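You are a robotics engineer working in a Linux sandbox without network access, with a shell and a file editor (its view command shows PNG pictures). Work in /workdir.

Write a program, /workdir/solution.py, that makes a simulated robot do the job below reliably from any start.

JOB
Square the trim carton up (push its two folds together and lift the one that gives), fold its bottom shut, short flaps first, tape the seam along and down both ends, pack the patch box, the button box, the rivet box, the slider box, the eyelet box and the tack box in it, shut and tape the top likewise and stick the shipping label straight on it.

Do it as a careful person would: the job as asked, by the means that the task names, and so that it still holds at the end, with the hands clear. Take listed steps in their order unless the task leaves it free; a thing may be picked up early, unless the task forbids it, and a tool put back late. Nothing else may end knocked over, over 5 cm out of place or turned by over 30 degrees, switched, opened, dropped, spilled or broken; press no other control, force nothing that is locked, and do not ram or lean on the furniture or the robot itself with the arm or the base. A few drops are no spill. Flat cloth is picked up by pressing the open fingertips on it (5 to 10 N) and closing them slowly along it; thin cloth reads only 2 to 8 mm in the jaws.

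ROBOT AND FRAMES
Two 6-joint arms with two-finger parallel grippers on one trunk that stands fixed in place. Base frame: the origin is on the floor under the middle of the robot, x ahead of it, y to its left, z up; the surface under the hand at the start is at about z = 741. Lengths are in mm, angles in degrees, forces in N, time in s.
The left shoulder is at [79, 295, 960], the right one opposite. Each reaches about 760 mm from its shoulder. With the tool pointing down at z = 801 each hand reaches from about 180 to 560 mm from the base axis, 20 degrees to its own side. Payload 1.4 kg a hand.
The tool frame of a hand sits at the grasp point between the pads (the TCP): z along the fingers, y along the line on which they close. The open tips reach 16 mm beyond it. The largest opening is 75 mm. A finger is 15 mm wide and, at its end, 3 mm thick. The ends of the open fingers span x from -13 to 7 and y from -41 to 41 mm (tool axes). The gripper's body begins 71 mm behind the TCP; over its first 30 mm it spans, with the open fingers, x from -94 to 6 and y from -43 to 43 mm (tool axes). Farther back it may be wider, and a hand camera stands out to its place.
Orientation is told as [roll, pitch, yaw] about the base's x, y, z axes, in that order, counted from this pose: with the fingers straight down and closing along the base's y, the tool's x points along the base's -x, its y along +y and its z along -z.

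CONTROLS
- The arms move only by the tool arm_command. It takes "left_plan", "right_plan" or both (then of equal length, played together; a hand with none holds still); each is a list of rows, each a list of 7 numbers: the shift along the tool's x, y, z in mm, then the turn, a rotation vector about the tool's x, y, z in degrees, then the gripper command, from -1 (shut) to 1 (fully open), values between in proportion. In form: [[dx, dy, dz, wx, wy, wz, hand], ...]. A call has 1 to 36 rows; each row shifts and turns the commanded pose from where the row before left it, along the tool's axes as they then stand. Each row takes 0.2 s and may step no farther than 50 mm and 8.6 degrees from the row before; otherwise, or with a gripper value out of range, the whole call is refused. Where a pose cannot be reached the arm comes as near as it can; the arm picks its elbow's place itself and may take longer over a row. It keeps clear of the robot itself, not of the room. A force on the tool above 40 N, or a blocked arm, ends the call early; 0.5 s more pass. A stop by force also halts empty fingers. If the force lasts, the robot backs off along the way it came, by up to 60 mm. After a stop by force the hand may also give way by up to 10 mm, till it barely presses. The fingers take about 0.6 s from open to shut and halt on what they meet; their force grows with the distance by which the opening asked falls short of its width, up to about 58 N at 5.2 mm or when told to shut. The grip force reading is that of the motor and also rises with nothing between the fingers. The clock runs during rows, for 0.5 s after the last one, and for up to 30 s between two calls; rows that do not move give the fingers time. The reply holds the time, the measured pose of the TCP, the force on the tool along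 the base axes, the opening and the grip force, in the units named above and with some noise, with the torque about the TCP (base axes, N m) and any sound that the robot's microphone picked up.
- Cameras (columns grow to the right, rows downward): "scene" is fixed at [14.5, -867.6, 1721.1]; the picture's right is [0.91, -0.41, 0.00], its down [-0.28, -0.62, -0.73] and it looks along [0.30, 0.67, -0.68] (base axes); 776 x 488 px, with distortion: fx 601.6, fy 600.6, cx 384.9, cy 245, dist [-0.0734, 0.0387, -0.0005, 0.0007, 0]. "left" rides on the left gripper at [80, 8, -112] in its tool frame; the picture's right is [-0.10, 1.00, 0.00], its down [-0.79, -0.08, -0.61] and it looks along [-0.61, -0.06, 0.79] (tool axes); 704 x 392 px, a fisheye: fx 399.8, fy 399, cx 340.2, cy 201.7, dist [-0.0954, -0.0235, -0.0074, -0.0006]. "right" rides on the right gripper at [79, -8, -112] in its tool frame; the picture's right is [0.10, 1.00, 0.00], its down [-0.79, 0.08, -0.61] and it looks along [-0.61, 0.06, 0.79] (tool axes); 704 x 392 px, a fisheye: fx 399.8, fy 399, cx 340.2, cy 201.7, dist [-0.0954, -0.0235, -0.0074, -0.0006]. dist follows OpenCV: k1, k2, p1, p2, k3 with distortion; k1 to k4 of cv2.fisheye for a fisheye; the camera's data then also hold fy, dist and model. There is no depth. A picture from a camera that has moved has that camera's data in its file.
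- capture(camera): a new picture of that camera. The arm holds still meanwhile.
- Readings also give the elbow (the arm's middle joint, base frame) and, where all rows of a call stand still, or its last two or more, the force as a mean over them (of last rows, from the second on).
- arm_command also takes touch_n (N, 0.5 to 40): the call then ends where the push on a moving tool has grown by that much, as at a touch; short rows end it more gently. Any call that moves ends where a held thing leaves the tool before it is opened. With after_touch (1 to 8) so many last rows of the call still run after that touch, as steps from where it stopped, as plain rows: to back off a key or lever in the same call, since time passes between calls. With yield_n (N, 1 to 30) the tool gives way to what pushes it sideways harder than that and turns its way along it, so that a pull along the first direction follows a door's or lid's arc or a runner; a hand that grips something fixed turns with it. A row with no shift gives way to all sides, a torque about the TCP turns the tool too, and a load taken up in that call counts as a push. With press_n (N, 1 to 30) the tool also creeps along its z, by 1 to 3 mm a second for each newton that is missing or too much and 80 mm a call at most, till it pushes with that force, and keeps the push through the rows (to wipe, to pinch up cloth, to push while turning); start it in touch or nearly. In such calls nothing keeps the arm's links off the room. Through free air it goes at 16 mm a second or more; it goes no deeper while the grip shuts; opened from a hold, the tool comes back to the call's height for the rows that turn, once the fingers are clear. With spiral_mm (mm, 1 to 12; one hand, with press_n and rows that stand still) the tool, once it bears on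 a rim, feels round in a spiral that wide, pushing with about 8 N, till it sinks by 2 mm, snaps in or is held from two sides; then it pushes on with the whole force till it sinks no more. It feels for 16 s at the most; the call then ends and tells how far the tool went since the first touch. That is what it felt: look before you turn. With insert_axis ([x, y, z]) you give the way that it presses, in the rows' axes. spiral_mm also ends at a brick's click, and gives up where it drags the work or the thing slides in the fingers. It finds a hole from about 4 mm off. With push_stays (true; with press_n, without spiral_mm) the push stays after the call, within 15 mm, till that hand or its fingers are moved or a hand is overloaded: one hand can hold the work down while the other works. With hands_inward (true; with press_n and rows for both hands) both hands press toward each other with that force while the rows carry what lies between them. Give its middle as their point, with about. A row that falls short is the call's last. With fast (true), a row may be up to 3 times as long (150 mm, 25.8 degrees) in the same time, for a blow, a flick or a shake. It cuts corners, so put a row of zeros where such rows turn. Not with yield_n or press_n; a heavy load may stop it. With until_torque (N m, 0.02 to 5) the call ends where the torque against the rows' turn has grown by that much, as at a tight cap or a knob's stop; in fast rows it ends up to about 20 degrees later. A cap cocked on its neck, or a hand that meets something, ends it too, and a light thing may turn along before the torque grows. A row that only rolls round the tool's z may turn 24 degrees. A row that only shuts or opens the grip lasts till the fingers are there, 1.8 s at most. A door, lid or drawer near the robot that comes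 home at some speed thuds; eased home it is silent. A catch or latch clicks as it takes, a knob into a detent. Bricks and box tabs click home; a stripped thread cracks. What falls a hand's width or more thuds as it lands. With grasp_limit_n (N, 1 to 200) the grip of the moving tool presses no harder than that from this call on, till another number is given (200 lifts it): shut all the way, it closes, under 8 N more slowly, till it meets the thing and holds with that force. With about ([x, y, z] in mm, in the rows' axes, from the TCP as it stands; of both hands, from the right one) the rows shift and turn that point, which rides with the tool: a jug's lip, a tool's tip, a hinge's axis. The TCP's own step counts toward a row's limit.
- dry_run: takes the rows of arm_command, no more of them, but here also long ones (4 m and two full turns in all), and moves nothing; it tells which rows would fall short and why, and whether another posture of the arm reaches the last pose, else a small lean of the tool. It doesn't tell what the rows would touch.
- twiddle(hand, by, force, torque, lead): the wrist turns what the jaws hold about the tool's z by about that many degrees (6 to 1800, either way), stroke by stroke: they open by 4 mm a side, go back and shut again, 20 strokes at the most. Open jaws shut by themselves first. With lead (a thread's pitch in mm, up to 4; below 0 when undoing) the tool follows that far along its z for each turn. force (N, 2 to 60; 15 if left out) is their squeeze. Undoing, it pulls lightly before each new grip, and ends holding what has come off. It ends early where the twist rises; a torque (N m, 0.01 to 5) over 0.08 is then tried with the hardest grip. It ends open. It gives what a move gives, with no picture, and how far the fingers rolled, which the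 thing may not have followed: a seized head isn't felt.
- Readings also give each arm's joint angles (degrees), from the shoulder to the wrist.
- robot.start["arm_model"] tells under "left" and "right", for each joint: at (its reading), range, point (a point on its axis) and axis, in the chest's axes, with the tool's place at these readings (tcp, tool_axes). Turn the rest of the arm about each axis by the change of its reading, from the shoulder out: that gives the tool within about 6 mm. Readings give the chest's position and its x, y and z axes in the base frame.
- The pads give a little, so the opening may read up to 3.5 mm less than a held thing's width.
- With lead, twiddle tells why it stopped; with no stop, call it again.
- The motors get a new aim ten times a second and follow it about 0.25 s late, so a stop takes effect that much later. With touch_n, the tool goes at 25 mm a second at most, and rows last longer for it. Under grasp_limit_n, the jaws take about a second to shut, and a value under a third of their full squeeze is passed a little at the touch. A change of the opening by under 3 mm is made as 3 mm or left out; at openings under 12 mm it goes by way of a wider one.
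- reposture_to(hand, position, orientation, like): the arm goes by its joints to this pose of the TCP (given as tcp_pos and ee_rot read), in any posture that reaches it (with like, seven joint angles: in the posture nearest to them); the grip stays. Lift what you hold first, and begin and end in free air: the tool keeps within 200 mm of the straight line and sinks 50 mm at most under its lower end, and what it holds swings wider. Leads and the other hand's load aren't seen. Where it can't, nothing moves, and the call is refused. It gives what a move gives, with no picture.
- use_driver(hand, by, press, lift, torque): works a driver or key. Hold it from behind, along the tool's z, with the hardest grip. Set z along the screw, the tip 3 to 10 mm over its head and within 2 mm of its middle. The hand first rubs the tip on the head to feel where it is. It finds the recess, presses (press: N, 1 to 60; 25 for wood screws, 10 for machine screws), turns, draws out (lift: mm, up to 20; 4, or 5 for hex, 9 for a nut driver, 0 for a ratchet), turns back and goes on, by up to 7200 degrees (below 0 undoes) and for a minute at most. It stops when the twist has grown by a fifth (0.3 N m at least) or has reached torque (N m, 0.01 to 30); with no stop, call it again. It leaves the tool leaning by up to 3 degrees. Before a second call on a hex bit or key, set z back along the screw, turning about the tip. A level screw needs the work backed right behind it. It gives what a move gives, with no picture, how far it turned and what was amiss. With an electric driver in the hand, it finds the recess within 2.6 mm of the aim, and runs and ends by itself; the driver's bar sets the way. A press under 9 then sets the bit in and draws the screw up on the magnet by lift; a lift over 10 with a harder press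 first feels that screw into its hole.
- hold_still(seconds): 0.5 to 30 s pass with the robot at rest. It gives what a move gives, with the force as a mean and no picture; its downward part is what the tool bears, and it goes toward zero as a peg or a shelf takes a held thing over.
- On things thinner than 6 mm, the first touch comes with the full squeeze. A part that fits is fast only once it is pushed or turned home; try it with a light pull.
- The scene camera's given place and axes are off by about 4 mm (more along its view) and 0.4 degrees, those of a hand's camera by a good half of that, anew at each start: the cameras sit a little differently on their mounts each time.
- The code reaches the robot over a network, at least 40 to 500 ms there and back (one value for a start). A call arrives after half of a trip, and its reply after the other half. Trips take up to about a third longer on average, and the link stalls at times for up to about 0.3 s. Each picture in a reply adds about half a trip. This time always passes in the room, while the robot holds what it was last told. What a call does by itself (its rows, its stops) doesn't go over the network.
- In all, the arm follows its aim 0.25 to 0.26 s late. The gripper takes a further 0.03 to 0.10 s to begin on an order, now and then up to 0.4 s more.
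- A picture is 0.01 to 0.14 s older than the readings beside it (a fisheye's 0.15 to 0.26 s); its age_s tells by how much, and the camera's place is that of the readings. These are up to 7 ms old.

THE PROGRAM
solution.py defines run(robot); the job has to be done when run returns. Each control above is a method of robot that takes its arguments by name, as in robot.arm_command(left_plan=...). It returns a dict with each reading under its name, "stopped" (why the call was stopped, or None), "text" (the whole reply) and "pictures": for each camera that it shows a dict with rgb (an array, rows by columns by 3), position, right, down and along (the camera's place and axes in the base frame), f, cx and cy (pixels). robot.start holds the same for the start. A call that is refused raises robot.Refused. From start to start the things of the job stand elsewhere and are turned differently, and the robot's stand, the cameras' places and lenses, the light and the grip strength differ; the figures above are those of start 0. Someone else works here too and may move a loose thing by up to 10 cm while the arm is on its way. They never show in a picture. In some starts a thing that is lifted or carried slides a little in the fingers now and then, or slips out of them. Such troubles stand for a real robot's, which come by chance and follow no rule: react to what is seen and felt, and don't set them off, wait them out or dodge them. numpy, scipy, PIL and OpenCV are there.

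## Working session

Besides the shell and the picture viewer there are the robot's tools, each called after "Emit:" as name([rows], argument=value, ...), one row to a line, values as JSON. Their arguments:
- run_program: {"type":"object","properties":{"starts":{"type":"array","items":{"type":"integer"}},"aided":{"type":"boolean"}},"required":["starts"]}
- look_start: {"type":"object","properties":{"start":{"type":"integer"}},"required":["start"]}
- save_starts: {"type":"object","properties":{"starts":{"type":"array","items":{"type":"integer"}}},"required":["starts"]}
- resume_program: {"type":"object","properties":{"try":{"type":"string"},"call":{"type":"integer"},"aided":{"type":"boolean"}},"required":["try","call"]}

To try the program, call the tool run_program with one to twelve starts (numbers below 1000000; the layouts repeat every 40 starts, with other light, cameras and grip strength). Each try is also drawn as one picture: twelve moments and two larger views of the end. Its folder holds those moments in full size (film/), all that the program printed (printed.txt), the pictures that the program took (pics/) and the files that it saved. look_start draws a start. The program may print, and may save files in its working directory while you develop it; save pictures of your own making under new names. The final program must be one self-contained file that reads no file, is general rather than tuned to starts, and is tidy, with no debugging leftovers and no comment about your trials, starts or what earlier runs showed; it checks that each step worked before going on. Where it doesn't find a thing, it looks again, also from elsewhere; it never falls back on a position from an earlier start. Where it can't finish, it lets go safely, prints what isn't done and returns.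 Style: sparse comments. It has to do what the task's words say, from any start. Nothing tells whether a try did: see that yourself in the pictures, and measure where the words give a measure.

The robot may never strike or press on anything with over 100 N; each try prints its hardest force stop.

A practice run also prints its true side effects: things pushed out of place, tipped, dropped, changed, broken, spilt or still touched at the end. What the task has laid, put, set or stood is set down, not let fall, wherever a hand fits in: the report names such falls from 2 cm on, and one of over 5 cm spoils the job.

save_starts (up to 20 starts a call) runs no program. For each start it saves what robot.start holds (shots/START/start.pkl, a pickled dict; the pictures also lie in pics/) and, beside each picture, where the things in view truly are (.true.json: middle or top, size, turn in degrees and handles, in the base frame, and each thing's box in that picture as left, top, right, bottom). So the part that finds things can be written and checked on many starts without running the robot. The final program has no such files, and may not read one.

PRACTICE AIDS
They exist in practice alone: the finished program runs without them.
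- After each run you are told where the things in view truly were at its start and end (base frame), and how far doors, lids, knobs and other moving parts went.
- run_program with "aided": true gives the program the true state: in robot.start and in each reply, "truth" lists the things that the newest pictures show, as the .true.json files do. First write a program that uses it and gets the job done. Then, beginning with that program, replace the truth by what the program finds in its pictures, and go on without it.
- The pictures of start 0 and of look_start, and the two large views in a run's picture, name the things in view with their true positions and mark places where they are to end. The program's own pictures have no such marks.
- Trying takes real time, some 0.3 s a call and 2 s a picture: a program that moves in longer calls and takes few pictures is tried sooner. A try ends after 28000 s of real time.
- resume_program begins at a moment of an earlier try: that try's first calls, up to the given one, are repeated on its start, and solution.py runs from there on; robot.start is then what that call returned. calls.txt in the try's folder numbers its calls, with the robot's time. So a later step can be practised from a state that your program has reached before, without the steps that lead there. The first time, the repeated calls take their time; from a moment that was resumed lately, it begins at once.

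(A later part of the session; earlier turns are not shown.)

```bash
cd /workdir; cat runs/075_start7/log.txt; python3 tmp/z.py 075 "range(6,21)" 8 1.1 "(250,0,450,260)"
```

```text
#38 shut [[513.0, -413.0, 821.0], -82.0, 46, [800.0, 841.0]] 508,-419,815 0.4 2,1,-1
#40 off [[485.0, -416.0, 867.0], -82.0, 44, [847.0, 886.0]] 479,-423,861 0.4 -1,0,1
#46 down [[407.0, -68.0, 762.0], -16.0, 9, [754.0, 770.0]] 409,-80,758 0.4 1,1,-3
#51 left over [[408.0, -68.0, 761.0], -15.0, 8, [753.0, 770.0]] 409,-80,758 0.4 0,1,-3
#54 left down [[408.0, -68.0, 761.0], -15.0, 8, [753.0, 770.0]] 409,-80,758 0.4 0,1,-3
401,-63,758 0,-1,-7
#56 open [[408.0, -68.0, 761.0], -16.0, 13, [753.0, 768.0]] 409,-79,760 6.6 0,0,-1
#58 back12 [[408.0, -70.0, 758.0], -16.0, 11, [753.0, 762.0]] 406,-86,760 6.2 0,-2,0
#60 back30 [[408.0, -70.0, 757.0], -16.0, 10, [753.0, 762.0]] 402,-106,760 6.6 0,-1,0
#63 away [[408.0, -70.0, 757.0], -16.0, 10, [753.0, 761.0]] 393,-137,789 6.6 0,-1,1
#66 left up [[408.0, -70.0, 754.0], -16.0, 2, [753.0, 756.0]] 393,-137,789 6.6 0,-1,1
#68 dab -10 -25 [[408.0, -70.0, 754.0], -16.0, 2, [753.0, 756.0]] 393,-137,789 6.6 0,-1,1
#70 dab 12 -25 [[408.0, -70.0, 754.0], -16.0, 2, [753.0, 756.0]] 393,-137,789 6.6 0,-1,1
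#72 dab -10 25 [[408.0, -70.0, 754.0], -16.0, 2, [753.0, 756.0]] 393,-137,789 6.6 0,-1,1
#74 dab 12 25 [[408.0, -70.0, 754.0], -16.0, 2, [753.0, 756.0]] 393,-137,789 6.6 0,-1,1
#77 dab [[408.0, -70.0, 754.0], -16.0, 2, [753.0, 756.0]] 393,-137,789 6.6 0,-1,1
```

View /workdir/tmp/m.png

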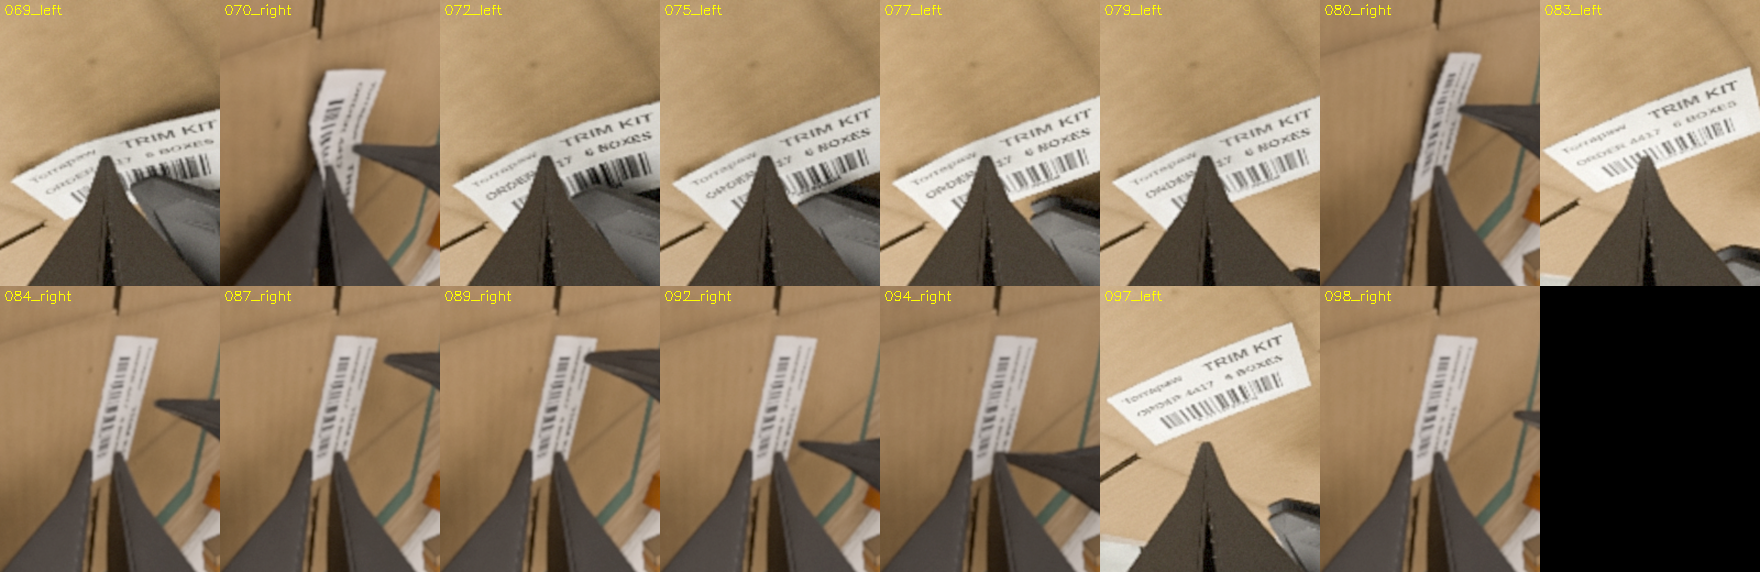

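```bash
cd /workdir; cat > tmp/t.py <<'E'
exec(open('/workdir/tmp/env.py').read())
note=lambda *a,**k:None
for s in (0,7,13,4):
    job=world(s); a=job.arms; job.boxes={}; job.mind_boxes()
    for yaw0 in (45,50,55):
        C=Carton((0,0,0),upright(yaw0),90,[90]*8).rested((405,job.aside-55),upright(yaw0)); job.expect(C)
        row=[]
        for axis,place,yaw in ((0,(420,0),0),(0,(420,0),-10),(0,(400,-10),-10),(1,(420,-25),40),(1,(430,-60),90)):
            r,cl=job.clamp(axis,place,upright(yaw)); row.append('%3d %s'%(r,cl.how))
        print(s,yaw0,*row)
SD=list(range(-30,46,10))
for s in range(20):
    job=world(s); a=job.arms; job.boxes={}; job.mind_boxes()
    C=Carton((0,0,0),upright(0),90,[90]*8).rested((420,0),upright(-10)); job.expect(C)
    c,R=job.label; a.room['feeder']=[block(V(*c[:2],TABLE+36)-R[:,0]*61,(55,55,36),R)]
    with a.supposing(opening(26)):
      out=''
      for pitch in (15,25,35):
        row=[]
        for side in SD:
            g=label_grip(job.label,side,pitch,1)
            row.append(a.ease('right',[g,(g[0]+R[:,0]*45,g[1]),(g[0]+R[:,0]*30+EZ*50,g[1])]))
        out+=' |'+' '.join('%3d'%x for x in row)
      print('L%2d'%s,I(c[:2]),'%3.0f'%heading(-R[:,0]),out)
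job=world(7); a=job.arms; job.boxes={}; job.mind_boxes()
for yaw,place in ((0,(420,0)),(-10,(420,0)),(-20,(420,0))):
  C=Carton((0,0,0),upright(yaw),90,[90]*8).rested(place,upright(yaw)); job.expect(C)
  for flap in (-1,1):
      row=[]
      for side in SD:
            L=(C.top()+C.across*42*flap+EZ*4, np.column_stack([-C.seam,-C.across,EZ]))
            g=label_grip(L,side,35,1)
            with a.supposing(opening(10),'carton'): row.append(round(a.ease('right',[g,back(g,40),raised(g,40)])))
      print('C %3d %s %2d'%(yaw,place,flap),' '.join('%3d'%x for x in row))
E
python3 tmp/t.py
```

```text
   search patch box ([420.0, 376.0, 758.0], 0)
   search button box ([430.0, 225.0, 757.0], 0)
   search rivet box ([296.0, 271.0, 755.0], 0)
   search slider box ([338.0, 183.0, 755.0], 0)
   search eyelet box ([531.0, 209.0, 754.0], 0)
   search tack box ([624.0, 232.0, 754.0], 0)
0 45  18 ((-1, -20), (-1, 45))  15 ((-1, -10), (-1, 40))  15 ((-1, -10), (-1, 40))  29 ((-1, 45), (-1, -45))  21 ((-1, 35), (-1, -15))
0 50  13 ((-1, -20), (-1, 55))  12 ((-1, -10), (-1, 50))  12 ((-1, -15), (-1, 45))  29 ((-1, 45), (-1, -45))  24 ((-1, 30), (-1, -10))
0 55   5 ((-1, 0), (-1, 55))   5 ((-1, 0), (-1, 55))   5 ((-1, 0), (-1, 55))  29 ((-1, 45), (-1, -45))  28 ((-1, 30), (-1, -10))
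   search patch box ([633.0, 15.0, 759.0], 1)
   search button box ([359.0, 185.0, 757.0], 0)
   search rivet box ([633.0, 206.0, 755.0], 0)
   search slider box ([594.0, 301.0, 755.0], 0)
   search eyelet box ([635.0, -131.0, 754.0], 0)
   search tack box ([361.0, 346.0, 754.0], 0)
7 45   9 ((-1, -15), (-1, 35))   9 ((-1, -5), (-1, 35))   9 ((-1, -10), (-1, 35))  29 ((-1, 45), (-1, -45))  21 ((-1, 35), (-1, -15))
7 50   0 ((-1, 0), (-1, 55))   0 ((-1, 0), (-1, 55))   0 ((-1, 0), (-1, 55))  29 ((-1, 45), (-1, -45))  24 ((-1, 30), (-1, -10))
7 55  -3 ((-1, 0), (-1, 60))  -3 ((-1, 0), (-1, 60))  -3 ((-1, 0), (-1, 60))  29 ((-1, 45), (-1, -45))  28 ((-1, 30), (-1, -10))
   search patch box ([462.0, 240.0, 759.0], 1)
   search button box ([692.0, 176.0, 757.0], 0)
   search rivet box ([700.0, 280.0, 755.0], 0)
   search slider box ([357.0, 374.0, 755.0], 0)
   search eyelet box ([572.0, 490.0, 754.0], 0)
   search tack box ([600.0, 352.0, 754.0], 0)
13 45  17 ((-1, -20), (-1, 45))  14 ((-1, -10), (-1, 40))  14 ((-1, -10), (-1, 35))  29 ((-1, 45), (-1, -45))  21 ((-1, 40), (-1, -15))
13 50   0 ((-1, -20), (-1, 40))   0 ((-1, -10), (-1, 40))   0 ((-1, -15), (-1, 40))  29 ((-1, 45), (-1, -45))  24 ((-1, 35), (-1, -10))
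13 55 -46 ((-1, 0), (-1, 50)) -46 ((-1, 0), (-1, 50)) -46 ((-1, 0), (-1, 50))  29 ((-1, 45), (-1, -45))  28 ((-1, 30), (-1, -10))
   search patch box ([352.0, 107.0, 758.0], 0)
   search button box ([420.0, 200.0, 757.0], 0)
   search rivet box ([263.0, 120.0, 755.0], 0)
   search slider box ([604.0, 83.0, 755.0], 0)
   search eyelet box ([646.0, 258.0, 754.0], 0)
   search tack box ([450.0, 108.0, 754.0], 0)
4 45  19 ((-1, -15), (-1, 50))  17 ((-1, -5), (-1, 45))  15 ((-1, -10), (-1, 40))  29 ((-1, 45), (-1, -45))  21 ((-1, 35), (-1, -15))
4 50  15 ((-1, 0), (-1, 55))  11 ((-1, 0), (-1, 50))   8 ((-1, 0), (-1, 50))  29 ((-1, 45), (-1, -45))  24 ((-1, 30), (-1, -10))
4 55  -3 ((-1, 0), (-1, 60))  -3 ((-1, 0), (-1, 60))  -3 ((-1, 0), (-1, 60))  29 ((-1, 45), (-1, -45))  28 ((-1, 25), (-1, -10))
   search patch box ([420.0, 376.0, 758.0], 0)
   search button box ([430.0, 225.0, 757.0], 0)
   search rivet box ([296.0, 271.0, 755.0], 0)
   search slider box ([338.0, 183.0, 755.0], 0)
   search eyelet box ([531.0, 209.0, 754.0], 0)
   search tack box ([624.0, 232.0, 754.0], 0)
L 0 613,-339 -23  | -8   5   5   6   4   5   9   5 |-19  -4   6  15  22  26  30  27 |-25 -10   1  11  21  29  29  28
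   search patch box ([456.0, 438.0, 758.0], 0)
   search button box ([512.0, 243.0, 757.0], 0)
   search rivet box ([247.0, 388.0, 755.0], 0)
   search slider box ([533.0, 341.0, 755.0], 0)
   search eyelet box ([378.0, 281.0, 754.0], 0)
   search tack box ([584.0, -9.0, 754.0], 0)
L 1 567,-272  -1  |-60 -54 -15  -6  -2   4  -1  -1 |-15 -13  11  16  20  27  29  24 | -4   7  17  26  31  30  29  29
   search patch box ([511.0, 215.0, 758.0], 0)
   search button box ([377.0, 221.0, 757.0], 0)
   search rivet box ([315.0, 308.0, 755.0], 0)
   search slider box ([503.0, 320.0, 755.0], 0)
   search eyelet box ([622.0, 213.0, 754.0], 0)
   search tack box ([385.0, 351.0, 754.0], 0)
L 2 538,-352  -4  | -5 -11 -13 -10  -3   6   0  -1 |  7  13  11  14  20  31  31  26 |  3  14  23  25  29  30  29  28
   search patch box ([710.0, 221.0, 758.0], 0)
   search button box ([416.0, 364.0, 757.0], 0)
   search rivet box ([369.0, 121.0, 755.0], 0)
   search slider box ([369.0, 206.0, 755.0], 0)
   search eyelet box ([551.0, 203.0, 754.0], 0)
   search tack box ([584.0, 285.0, 754.0], 0)
L 3 643,-463  27  | 23  22   0  -3  -3 -99 -99 -99 | 33  34  25  23  23 -99 -99 -99 | 30  30  31  32  10 -99 -99 -99
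   search patch box ([352.0, 107.0, 758.0], 0)
   search button box ([420.0, 200.0, 757.0], 0)
   search rivet box ([263.0, 120.0, 755.0], 0)
   search slider box ([604.0, 83.0, 755.0], 0)
   search eyelet box ([646.0, 258.0, 754.0], 0)
   search tack box ([450.0, 108.0, 754.0], 0)
L 4 528,-514  10  |  1   8  18   0  -3  -3  -3 -99 | 23  30  35  24  18  18  14 -99 | 30  31  31  32  31  30  28 -99
   search patch box ([614.0, 432.0, 758.0], 0)
   search button box ([502.0, 502.0, 757.0], 0)
   search rivet box ([321.0, 325.0, 755.0], 0)
   search slider box ([412.0, 406.0, 755.0], 0)
   search eyelet box ([521.0, 358.0, 754.0], 0)
   search tack box ([708.0, 171.0, 754.0], 0)
L 5 582,-309   7  | -5  -3  -1   2   9  -1  -3  -3 | 13  19  20  24  32  25  23  23 | 10  19  27  32  31  30  29  28
   search patch box ([575.0, 169.0, 758.0], 0)
   search button box ([389.0, 138.0, 757.0], 0)
   search rivet box ([449.0, 224.0, 755.0], 0)
   search slider box ([294.0, 305.0, 755.0], 0)
   search eyelet box ([591.0, 302.0, 754.0], 0)
   search tack box ([679.0, 185.0, 754.0], 0)
L 6 523,-462   2  |-10  -7   0   9  23  14  -1  -3 | 13  16  23  33  35  29  23  21 | 22  28  31  32  31  30  29  29
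   search patch box ([633.0, 15.0, 759.0], 1)
   search button box ([359.0, 185.0, 757.0], 0)
   search rivet box ([633.0, 206.0, 755.0], 0)
   search slider box ([594.0, 301.0, 755.0], 0)
   search eyelet box ([635.0, -131.0, 754.0], 0)
   search tack box ([361.0, 346.0, 754.0], 0)
L 7 516,-414   5  |-16 -13  -6   3  16   8  -1  -3 |  9  11  17  28  35  30  24  21 | 20  22  27  32  31  30  29  29
   search patch box ([538.0, 180.0, 758.0], 0)
   search button box ([229.0, 138.0, 758.0], 1)
   search rivet box ([507.0, 343.0, 755.0], 0)
   search slider box ([345.0, 192.0, 755.0], 0)
   search eyelet box ([276.0, 301.0, 754.0], 0)
   search tack box ([565.0, -18.0, 755.0], 1)
L 8 450,-415  -0  |-42 -42 -38 -28   0  20   6  -1 | -8  -5   3  13  20  28  23  21 |  5   7  11  17  25  30  29  28
   search patch box ([495.0, 460.0, 758.0], 0)
   search button box ([303.0, 292.0, 757.0], 0)
   search rivet box ([440.0, 270.0, 755.0], 0)
   search slider box ([338.0, 199.0, 756.0], 1)
   search eyelet box ([248.0, 182.0, 755.0], 1)
   search tack box ([582.0, -1.0, 754.0], 0)
L 9 571,-299 -26  |-32 -48 -60 -45  -6  -4  -2   2 |-40 -18 -15  -8  16  17  19  25 |-42 -23  -8   3  13  23  29  28
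   search patch box ([311.0, 314.0, 758.0], 0)
   search button box ([631.0, 198.0, 757.0], 0)
   search rivet box ([488.0, 338.0, 755.0], 0)
   search slider box ([515.0, 255.0, 755.0], 0)
   search eyelet box ([321.0, 188.0, 754.0], 0)
   search tack box ([406.0, 292.0, 754.0], 0)
L10 529,-416   8  |-12  -8  -1   9  23  -1  -3  -3 | 12  15  22  33  35  28  23  21 | 22  27  31  32  31  30  29  28
   search patch box ([488.0, 307.0, 758.0], 0)
   search button box ([503.0, 174.0, 757.0], 0)
   search rivet box ([293.0, 221.0, 755.0], 0)
   search slider box ([390.0, 196.0, 755.0], 0)
   search eyelet box ([403.0, 330.0, 754.0], 0)
   search tack box ([289.0, 366.0, 754.0], 0)
L11 449,-405   2  |-42 -42 -38 -27   2  19   2  -2 | -9  -6   3  13  20  28  22  21 |  4   6  10  17  25  30  29  29
   search patch box ([545.0, 222.0, 758.0], 0)
   search button box ([434.0, 199.0, 757.0], 0)
   search rivet box ([348.0, 204.0, 755.0], 0)
   search slider box ([401.0, 287.0, 755.0], 0)
   search eyelet box ([615.0, -11.0, 755.0], 1)
   search tack box ([625.0, 65.0, 755.0], 1)
L12 498,-456  -4  |-17 -16 -11  -1  10  26   9  -1 |  8   8  13  23  32  32  25  21 | 17  20  23  29  31  30  29  29
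   search patch box ([462.0, 240.0, 759.0], 1)
   search button box ([692.0, 176.0, 757.0], 0)
   search rivet box ([700.0, 280.0, 755.0], 0)
   search slider box ([357.0, 374.0, 755.0], 0)
   search eyelet box ([572.0, 490.0, 754.0], 0)
   search tack box ([600.0, 352.0, 754.0], 0)
L13 558,-303  -6  |-45 -19  -7  -8  -5   1  -1  -1 | -7   9  16  14  17  24  32  27 | -6   5  15  25  30  30  29  28
   search patch box ([576.0, 189.0, 758.0], 0)
   search button box ([408.0, 261.0, 757.0], 0)
   search rivet box ([432.0, 160.0, 755.0], 0)
   search slider box ([387.0, 357.0, 755.0], 0)
   search eyelet box ([572.0, -55.0, 755.0], 1)
   search tack box ([575.0, 283.0, 754.0], 0)
L14 450,-465  -0  |-43 -40 -33  -1  19  16   6  -2 | -1   4  14  22  31  25  21  21 | 10  13  19  26  31  30  29  29
   search patch box ([408.0, 67.0, 758.0], 0)
   search button box ([364.0, 294.0, 757.0], 0)
   search rivet box ([553.0, 278.0, 755.0], 0)
   search slider box ([357.0, 181.0, 755.0], 0)
   search eyelet box ([567.0, 108.0, 754.0], 0)
   search tack box ([284.0, 94.0, 754.0], 0)
L15 540,-513  10  |  2   9  17  -3  -3  -3  -3 -99 | 24  31  35  23  19  18  15 -99 | 30  30  31  32  31  30  28 -99
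   search patch box ([466.0, 305.0, 758.0], 0)
   search button box ([418.0, 174.0, 757.0], 0)
   search rivet box ([643.0, 286.0, 755.0], 0)
   search slider box ([363.0, 290.0, 755.0], 0)
   search eyelet box ([525.0, 117.0, 754.0], 0)
   search tack box ([300.0, 173.0, 754.0], 0)
L16 483,-465   2  |-20 -14  -5   7  23  18   3  -1 |  6  11  19  28  33  26  22  21 | 17  20  26  32  31  30  29  29
   search patch box ([380.0, 255.0, 758.0], 0)
   search button box ([561.0, 365.0, 757.0], 0)
   search rivet box ([478.0, 339.0, 755.0], 0)
   search slider box ([577.0, 179.0, 755.0], 0)
   search eyelet box ([429.0, 156.0, 754.0], 0)
   search tack box ([681.0, 181.0, 754.0], 0)
L17 671,-459 -28  | -7  11  17  19  19  21  27  19 | -8   4  12  19  25  31  32  27 |-20  -1   8  17  25  30  29  28
   search patch box ([592.0, 93.0, 758.0], 0)
   search button box ([339.0, 318.0, 757.0], 0)
   search rivet box ([425.0, 262.0, 755.0], 0)
   search slider box ([246.0, 385.0, 755.0], 0)
   search eyelet box ([523.0, 315.0, 754.0], 0)
   search tack box ([605.0, 199.0, 754.0], 0)
L18 516,-362   8  |-19 -18 -12  -2  10   0  -1  -4 |  7   7  13  22  31  30  25  21 | 17  19  22  28  30  30  29  28
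   search patch box ([493.0, 251.0, 758.0], 0)
   search button box ([356.0, 304.0, 757.0], 0)
   search rivet box ([489.0, 162.0, 755.0], 0)
   search slider box ([597.0, 190.0, 755.0], 0)
   search eyelet box ([284.0, 147.0, 754.0], 0)
   search tack box ([393.0, 214.0, 754.0], 0)
L19 580,-399  13  |  0   2   9  18   1  -3  -3  -3 | 21  24  31  36  29  23  23  21 | 24  30  31  32  31  30  29  27
   search patch box ([633.0, 15.0, 759.0], 1)
   search button box ([359.0, 185.0, 757.0], 0)
   search rivet box ([633.0, 206.0, 755.0], 0)
   search slider box ([594.0, 301.0, 755.0], 0)
   search eyelet box ([635.0, -131.0, 754.0], 0)
   search tack box ([361.0, 346.0, 754.0], 0)
C   0 (420, 0) -1  48  44  38  33  28 -99 -99 -99
C   0 (420, 0)  1  28  37  40  34  32  27   3 -99
C -10 (420, 0) -1  39  47  44  37  33  27 -99 -99
C -10 (420, 0)  1  23  29  37  40  35  32  27   3
C -20 (420, 0) -1  33  39  47  43  37  33  26 -99
C -20 (420, 0)  1  21  24  30  39  41  35  32  27
```

```bash
cd /workdir; cat > tmp/e.py <<'E'
exec(open('/workdir/tmp/ed.py').read())
between('src/e_grips.py','def label_grip','def nip','''def label_grip(label, side, pitch, off=0, up=0):
    """One finger over the label's free edge and one under it."""
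    centre, R = label
    ahead = rz(side) @ -R[:, 0]
    H = axes(ahead * cos(pitch) - EZ * sin(pitch), np.cross(EZ, ahead))
    return centre + R @ V(9 + off, 0.3 * side, up) - H @ TIP, H


''')
between('src/b_shapes.py','def feeder_block','def footprint','''def feeder_block(label, overhang=30):
    """The label's R has its first column along its short side, pointing off the feeder."""
    centre, R = label
    return block(V(*centre[:2], TABLE + 36) - R[:, 0] * (61 - overhang / 2), (55 + overhang / 2, 57, 37), R)


''')
between('src/f_job.py','    def turn_over','        self.tip_over((415','''    def swing_round(self, place, yaw):
        """Turns the carton back from the slant that it has for taping."""
        if self.carton.yaw > 43 and self.clamp(0, place, upright(yaw))[0] < 8:
            self.carry(self.clamp(1, (420, -25), upright(38))[1])
        self.bring(place, upright(yaw))

    def turn_over(self):
        self.swing_round((435, 0), 0)
''')
sub('src/z_run.py','job.return_gun))','job.return_gun),\n            ("stick the label on", job.stick_label))')
sub('devlib.py','def true_find_gun','''def true_fit_label(views, guess):
    keep("label", views, guess); t = seen(views).get("shipping label")
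    if REC.mock: return guess
    print("   label", t and [t[k] for k in ("centre", "yaw", "tilt")], t and I((t["centre"] - guess[0]) @ guess[1]))
    if not t or norm(t["centre"] - guess[0]) > 45: return None
    yaw = heading(guess[1][:, 0]); return V(*t["centre"][:2], guess[0][2]), rz(yaw + wrap(t["yaw"] + 90 - yaw, 180))
def true_find_gun''')
sub('devlib.py','find_box fit_box".split','find_box fit_box fit_label".split')
sub('mk.py',"find_box fit_box'.split","find_box fit_box fit_label'.split")
E
python3 tmp/e.py; cat > src/i_label.py <<'E'

    # ------------------------------------------------------------ the label

    def take_label(self):
        """Peels the label off the feeder; returns how far the fingers are turned from its short side."""
        arms = self.arms

        def way(side):
            return [label_grip(self.label, side, 25, off, up) for off, up in ((45, 10), (25, 0), (0, 0), (6, 14), (30, 50))]

        arms.room["feeder"] = [feeder_block(self.label, 0)]
        with arms.supposing(opening(28)):
            side = arms.easiest("right", [(side, way(side)) for side in (0, 10, 20, -10, 30)], 14)[1]
        arms.travel(right=way(side)[0], grip=opening(28), still=2)
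        self.label = fit_label([arms.picture("right")], self.label) or self.label
        arms.reach("right", way(side)[1], 3)
        arms.reach("right", way(side)[2], 2)
        for grip in (opening(16), opening(10), opening(4)):
            arms.jaws("right", grip)
        arms.jaws("right", SHUT, grasp_limit_n=200)
        arms.go(right=way(side)[3:], step=6)
        arms.room["feeder"] = [feeder_block(self.label)]
        note("label taken, side %d" % side, self, cams=("right",))
        return side

    def stick_label(self):
        """The right hand lays the label across a long flap; the left holds it down, then presses it on all over."""
        self.swing_round((420, 0), -15)
        arms, carton = self.arms, self.carton
        spot = carton.top() + carton.across * 42, np.column_stack([-carton.seam, -carton.across, EZ])

        def finger(u, v, up, force=0):
            at = (label[0] + label[1] @ V(u, v, 0) - carton.top()) @ carton.R
            pose, tip = fingertips_astride(carton, at[0], 0, up, -at[1])
            return arms.bend("left", pose, -EZ * force, tip)

        side, label = self.take_label(), spot
        arms.travel(right=label_grip(spot, side, 35, -6, 50))
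        arms.reach("right", label_grip(spot, side, 35, -6, 28), 3)
        arms.go(right=[label_grip(spot, side, 35, -5, 14), arms.bend("right", label_grip(spot, side, 35, -2, 3), -EZ * 3, TIP)], step=4)
        arms.travel(left=back(finger(-9, 0, 0), 75), grip=SHUT, still=2)
        label = fit_label([arms.picture("left")], spot) or spot
        arms.reach("left", finger(-9, 0, 14), 2)
        arms.go(left=[finger(-9, 0, 0, 7)] * 3, step=4)
        note("label held", self, cams=("right",))
        arms.go(right=(*label_grip(spot, side, 35, -2, 6), opening(6)), rows=4)
        arms.go(right=[label_grip(spot, side, 35, off, up) for off, up in ((12, 7), (30, 10))], step=4)
        arms.go(right=label_grip(spot, side, 35, 60, 60), left=finger(-9, 0, 14), step=12)
        for v in (0, 15, 30, -15, -30):
            arms.go(left=[finger(u, v, *how) for u in (-13, 0, 13) for how in ((12,), (0, 6), (0, 6), (12,))], step=9)
        arms.go(left=[back(finger(0, 0, 12), 70)] * 3)
        fit_label([arms.picture("left")], spot)
        self.watch()
E
cat > t1.py <<'E'
def run(robot):
    job = mkjob(robot)
    if play(job, 0): inspect(job)
E
./allmock.sh "0 3 7 9"; for s in 0 3 7 9; do head -1 tmp/mock_$s.txt; sed -n '/== 13/,$p' tmp/mock_$s.txt | cut -c1-140; done
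```

```text
mock ok, 1092 s (cpu 19)
== 13 put the tape gun back: call 546, t=987 (real 0)
#546 clamp [12. 12.] ((-1, 0), (-1, 45))
#546 clamp [12. 12.] ((-1, 0), (-1, 45))
#549 carry
#550 carry
#564 label taken, side 0
! #571 guard:finger/finger=9 finger/finger=9
! #572 finger/finger=7 guard:finger/finger=7
! #573 finger/finger=5 guard:finger/finger=5
#573 label held
! #574 finger/finger=4 guard:finger/finger=4
! #575 finger/finger=6 guard:finger/finger=6
! #576 guard:finger/finger=32
! #577 guard:finger/finger=27
! #578 guard:finger/finger=27
! #579 guard:finger/finger=30
! #580 guard:finger/finger=27
! #581 guard:finger/finger=29
! #582 guard:finger/finger=48
== 14 stick the label on: call 586, t=1081 (real 2)

after call 552 Traceback (most recent call last):
== 13 put the tape gun back: call 544, t=975 (real 0)
#544 clamp [17.  9.] ((-1, 0), (-1, 50))
#544 clamp [17.  9.] ((-1, 0), (-1, 50))
#547 carry
#548 carry

mock ok, 1121 s (cpu 20)
== 13 put the tape gun back: call 547, t=1000 (real 0)
#547 clamp [16. -0.] ((-1, 0), (-1, 45))
#547 clamp [27. 25.] ((-1, 50), (-1, -45))
#550 carry
#551 carry
#555 clamp [21. 21.] ((-1, 0), (-1, 30))
#558 carry
#559 carry
#573 label taken, side 0
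! #580 guard:finger/finger=9 finger/finger=9
! #581 finger/finger=7 guard:finger/finger=7
! #582 finger/finger=5 guard:finger/finger=5
#582 label held
! #583 finger/finger=4 guard:finger/finger=4
! #584 finger/finger=6 guard:finger/finger=6
! #585 guard:finger/finger=32
! #586 guard:finger/finger=27
! #587 guard:finger/finger=27
! #588 guard:finger/finger=30
! #589 guard:finger/finger=27
! #590 guard:finger/finger=29
! #591 guard:finger/finger=48
== 14 stick the label on: call 595, t=1109 (real 2)

mock ok, 1090 s (cpu 19)
== 13 put the tape gun back: call 544, t=987 (real 0)
#544 clamp [11. 12.] ((-1, -5), (-1, 45))
#544 clamp [11. 12.] ((-1, -5), (-1, 45))
#547 carry
#548 carry
#562 label taken, side 10
! #568 guard:finger/finger=9 finger/finger=9
! #569 finger/finger=7 guard:finger/finger=7
! #570 finger/finger=5 guard:finger/finger=5
#570 label held
! #571 finger/finger=2 guard:finger/finger=2
! #572 finger/finger=4 guard:finger/finger=4
! #573 guard:finger/finger=31
! #574 guard:finger/finger=25
! #575 guard:finger/finger=25
! #576 guard:finger/finger=28
! #577 guard:finger/finger=28
! #578 guard:finger/finger=31
! #579 guard:finger/finger=49
== 14 stick the label on: call 583, t=1079 (real 2)
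```

```bash
cd /workdir; head -20 tmp/mock_3.txt | cut -c1-160; python3 - <<'E'
exec(open('/workdir/tmp/ed.py').read())
sub('mk.py','note("guard:" + lab("left", i) + "/" + lab("right", j), d.min(), 56)','note("guard:" + lab("left", i) + "/" + lab("right", j), d.min(), 56 if lab("left", i) + lab("right", j) != "fingerfinger" else 3)')
sub('mk.py','note(lab("left", i) + "/" + lab("right", j), d.min(), 18)','note(lab("left", i) + "/" + lab("right", j), d.min(), 18 if lab("left", i) + lab("right", j) != "fingerfinger" else 0)')
sub('devlib.py','if len(views) == 1: keep','if len(views) == 1 and hasattr(views[0], "rgb"): keep')
E
```

```text
after call 552 Traceback (most recent call last):
  File "/workdir/mk.py", line 88, in <module>
    m = Mock(); M["run"](m); print("mock ok, %.0f s (cpu %.0f)" % (m.t, time.time() - t0))
  File "/built.py", line 1648, in run
    if play(job, 0): inspect(job)
  File "/built.py", line 1509, in play
    try: step()
  File "/built.py", line 1417, in stick_label
    side, label = self.take_label(), spot
  File "/built.py", line 1394, in take_label
    arms.travel(right=way(side)[0], grip=opening(28), still=2)
  File "/built.py", line 478, in travel
    raise Failed("no free way for the arm")
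Failed: no free way for the arm

== 0 look the table over: call 30, t=43 (real 1)
#30 shift rivet box left (1, 1, 0, 0) from [369. 121.] to [330. 420.] room 28
#38 picked rivet box (1, 1, 0, 0) w 42.0 42.0
#43 shift slider box left (1, -1, 0, 0) from [369. 206.] to [510. 400.] room 20
#50 picked slider box (1, -1, 0, 0) w 42.0 42.0
```

```bash
cd /workdir; cat > tmp/t.py <<'E'
exec(open('/workdir/tmp/env.py').read())
for s in (3,4,9,15,17):
    job=world(s); a=job.arms; job.boxes={}; job.mind_boxes()
    C=Carton((0,0,0),upright(0),90,[90]*8).rested((420,0),upright(-15)); job.expect(C)
    a.room["feeder"] = [feeder_block(job.label, 0)]
    def way(side): return [label_grip(job.label, side, 25, off, up) for off, up in ((45, 10), (25, 0), (0, 0), (6, 14), (30, 50))]
    with a.supposing(opening(28)):
        for side in (-20,-10,0,10,20,30):
            print(s,side,[round(a.ease('right',[w])) for w in way(side)], a.solve('right',*way(side)[0]))
E
python3 tmp/t.py
```

```text
3 -20 [46, 44, 34, 43, 45] [-33.1  49.  104.6 -32.2  54.3  70.4]
3 -10 [40, 33, 35, 44, 42] [-35.1  52.9  94.  -19.7  44.3  61.5]
3 0 [32, 25, 35, 35, 33] [-36.4  58.5  79.7  -2.1  35.9  49.9]
3 10 [25, 22, 26, 27, 26] [-36.9  67.9  57.7  23.7  29.4  34.3]
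3 20 [-99, -99, -99, -99, -99] None
3 30 [-99, -99, -99, -99, -99] None
4 -20 [33, 32, 34, 36, 39] [-43.2  36.4 135.7 -52.9  60.2  74.5]
4 -10 [44, 42, 35, 45, 47] [-46.4  38.3 128.1 -42.3  49.   66.1]
4 0 [35, 32, 23, 39, 37] [-48.5  40.9 118.4 -27.7  39.4  55.4]
4 10 [28, 18, 17, 31, 29] [-49.6  45.  106.   -7.9  31.9  41.4]
4 20 [23, 17, 17, 25, 23] [-49.8  51.7  89.1  18.4  26.9  23. ]
4 30 [21, 17, 17, 21, 21] [-49.5  63.   65.1  50.8  25.    1.2]
9 -20 [-18, -15, -12, -13, -16] None
9 -10 [-3, -1, 1, 1, -1] None
9 0 [7, -10, 8, 10, 9] [ 11.5  33.3 143.5 -56.3 123.5 108. ]
9 10 [17, 17, 18, 18, 17] [  5.6  33.5 146.3 -63.3 109.4  99.5]
9 20 [20, 21, 25, 25, 24] [ -0.8  33.9 146.8 -65.6  94.7  92.2]
9 30 [22, 23, 27, 29, 31] [ -6.9  34.3 144.9 -63.9  80.2  85.4]
15 -20 [34, 33, 34, 37, 40] [-41.7  37.3 133.6 -52.1  61.5  75.4]
15 -10 [44, 43, 35, 46, 48] [-44.9  39.2 126.1 -41.9  50.2  67.1]
15 0 [36, 27, 22, 40, 38] [-47.1  41.9 116.6 -27.9  40.5  56.9]
15 10 [29, 17, 17, 31, 30] [-48.2  46.  104.3  -8.8  32.7  43.4]
15 20 [23, 17, 17, 25, 24] [-48.6  52.7  87.5  16.9  27.3  25.5]
15 30 [21, 17, 17, 22, 21] [-48.4  64.1  62.9  49.5  25.1   3.9]
17 -20 [4, 5, 6, 5, 5] [ -4.4  46.3 110.  -33.5 128.6 111.9]
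17 -10 [13, 13, 14, 13, 13] [ -8.6  45.2 114.4 -41.5 116.5 103.4]
17 0 [20, 20, 20, 20, 20] [-13.1  45.  116.2 -45.4 103.5  96.4]
17 10 [26, 26, 26, 26, 26] [-17.6  45.4 115.6 -46.   90.4  90.2]
17 20 [32, 32, 32, 32, 32] [-21.8  46.5 112.6 -43.5  77.5  84.1]
17 30 [38, 38, 32, 38, 38] [-25.5  48.4 107.4 -38.   65.3  77.6]
```

```bash
cd /workdir; cat > t3.py <<'E'
def run(robot):
    job = mkjob(robot)
    try: play(job, 0)
    except Failed:
        a = job.arms
        _print(job.label, a.grip, a.load, a.aim("right"), a.aim("left"), [(k, len(v)) for k, v in a.room.items()], job.gun)
        for side in (0, 10, 20, -10, 30):
            q = a.solve("right", *label_grip(job.label, side, 25, 45, 10)); _print(side, q)
            if q is not None:
                for k in list(a.room):
                    with a.supposing(opening(28), *[n for n in a.room if n not in (k, "fixed")]): _print("  ", k, a.clearance({"left": a.aim("left"), "right": q}, ["right"]))
E
DRY=1 S=3 python3 mk.py t3.py | head -50
```

```text
(array([ 643., -463.,  815.]), array([[-0.9,  0.5,  0. ],
       [-0.5, -0.9,  0. ],
       [ 0. ,  0. ,  1. ]])) {'left': 1.0, 'right': 1.0} {'left': array([], shape=(0, 4), dtype=float64), 'right': array([], shape=(0, 4), dtype=float64)} [ 34. -11.  96.  71.  83. -16.] [ 34. -11.  96.  71.  83. -16.] [('table', 1), ('fixed', 3), ('feeder', 1), ('leaflet', 3), ('boxes', 0), ('gun', 3), ('carton', 12)] (array([ 520.6, -668.7,  769. ]), array([[ 1. ,  0.1,  0. ],
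       [-0.1,  1. ,  0. ],
       [ 0. ,  0. ,  1. ]]))
0 [-36.4  58.5  79.7  -2.1  35.9  49.9]
   table 57.10000000000002
   fixed 57.10000000000002
   feeder 57.10000000000002
   leaflet 57.10000000000002
   boxes 57.10000000000002
   gun 20.733479546540323
   carton 57.10000000000002
10 [-36.9  67.9  57.7  23.7  29.4  34.3]
   table 57.10000000000002
   fixed 57.10000000000002
   feeder 57.10000000000002
   leaflet 57.10000000000002
   boxes 57.10000000000002
   gun 20.733696574502986
   carton 57.10000000000002
20 None
-10 [-35.1  52.9  94.  -19.7  44.3  61.5]
   table 57.10000000000002
   fixed 57.10000000000002
   feeder 57.10000000000002
   leaflet 57.10000000000002
   boxes 57.10000000000002
   gun 21.459480526514184
   carton 57.10000000000002
30 None
mock ok, 996 s (cpu 18)
== 0 look the table over: call 30, t=43 (real 1)
== 1 make room for the carton: call 80, t=117 (real 2)
! #110 l:body-boxes4=8
== 2 square the carton up: call 116, t=183 (real 2)
== 3 stand it bottom up: call 132, t=219 (real 1)
== 4 get the tape gun ready: call 145, t=241 (real 0)
== 5 fold the short bottom flaps: call 176, t=289 (real 1)
== 6 fold the long bottom flaps: call 209, t=344 (real 1)
! #231 r:load-carton3=-12
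! #235 r:load-carton7=-9
! #237 r:load-carton5=-12 r:load-carton6=-10
! #238 r:load-carton5=-9 r:load-carton6=-12
! #239 r:load-carton6=-12
! #240 r:load-carton6=-12 r:load-carton5=-10
! #241 r:load-carton1=-12 r:load-carton5=-12 r:load-carton6=-11
== 7 tape the bottom: call 259, t=447 (real 1)
== 8 turn the carton over: call 283, t=505 (real 2)
! #311 l:cam-table0=7
```

```bash
cd /workdir; python3 - <<'E'
exec(open('/workdir/tmp/ed.py').read())
sub('src/i_label.py','''        with arms.supposing(opening(28)):
            side = arms.easiest("right", [(side, way(side)) for side in (0, 10, 20, -10, 30)], 14)[1]
        arms.travel(right=way(side)[0], grip=opening(28), still=2)''','''        arms.jaws("right", opening(28))
        side = arms.easiest("right", [(side, way(side)) for side in (0, 10, 20, -10, 30)], 14)[1]
        arms.travel(right=way(side)[0], still=2)''')
E
./allmock.sh "1 2 3 4 5 6 8 10 11 12 13 14 15 16 17 18 19"; for s in 1 2 3 4 5 6 8 10 11 12 13 14 15 16 17 18 19; do echo $s $(grep -E 'mock ok|Failed|Error' tmp/mock_$s.txt) $(sed -n '/== 13/,$p' tmp/mock_$s.txt | grep -E '^!|side'| cut -c1-100); done
```

```text
1 mock ok, 1075 s (cpu 19) ! #534 r:cam-feeder0=5 #551 label taken, side 0
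2 mock ok, 1063 s (cpu 20) #546 label taken, side 0
3 mock ok, 1080 s (cpu 18) #563 label taken, side 0
4 mock ok, 1117 s (cpu 19) #589 label taken, side 0
5 mock ok, 1037 s (cpu 18) #538 label taken, side 0
6 mock ok, 1086 s (cpu 19) #564 label taken, side 0
8 mock ok, 1109 s (cpu 20) #573 label taken, side 10 ! #582 guard:finger/finger=2
10 mock ok, 1099 s (cpu 20) #560 label taken, side 0
11 raise Failed("no free way for the arm") Failed: no free way for the arm ! #522 l:cam-table0=3 ! #524 l:cam-table0=4 ! #525 l:cam-table0=2 l:arm-leaflet1=-5 l:arm-leaflet2=4 ! #526 l:finger-leaflet0=5 l:finger-leaflet1=6 l:arm-leaflet1=6 l:arm-leaflet2=4
12 mock ok, 1143 s (cpu 20) #589 label taken, side 0
13 mock ok, 1105 s (cpu 20) #571 label taken, side 0
14 mock ok, 1099 s (cpu 20) #567 label taken, side 0
15 mock ok, 1087 s (cpu 20) #564 label taken, side 0
16 mock ok, 1101 s (cpu 20) #565 label taken, side 0
17 mock ok, 1093 s (cpu 20) #563 label taken, side 0
18 mock ok, 1065 s (cpu 20) #548 label taken, side 0
19 mock ok, 1084 s (cpu 21) #565 label taken, side 0
```

```bash
cd /workdir; S=0 python3 mk.py t1.py | head -2
```

```text
mock ok, 1094 s (cpu 19)
== 0 look the table over: call 30, t=43 (real 1)
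```

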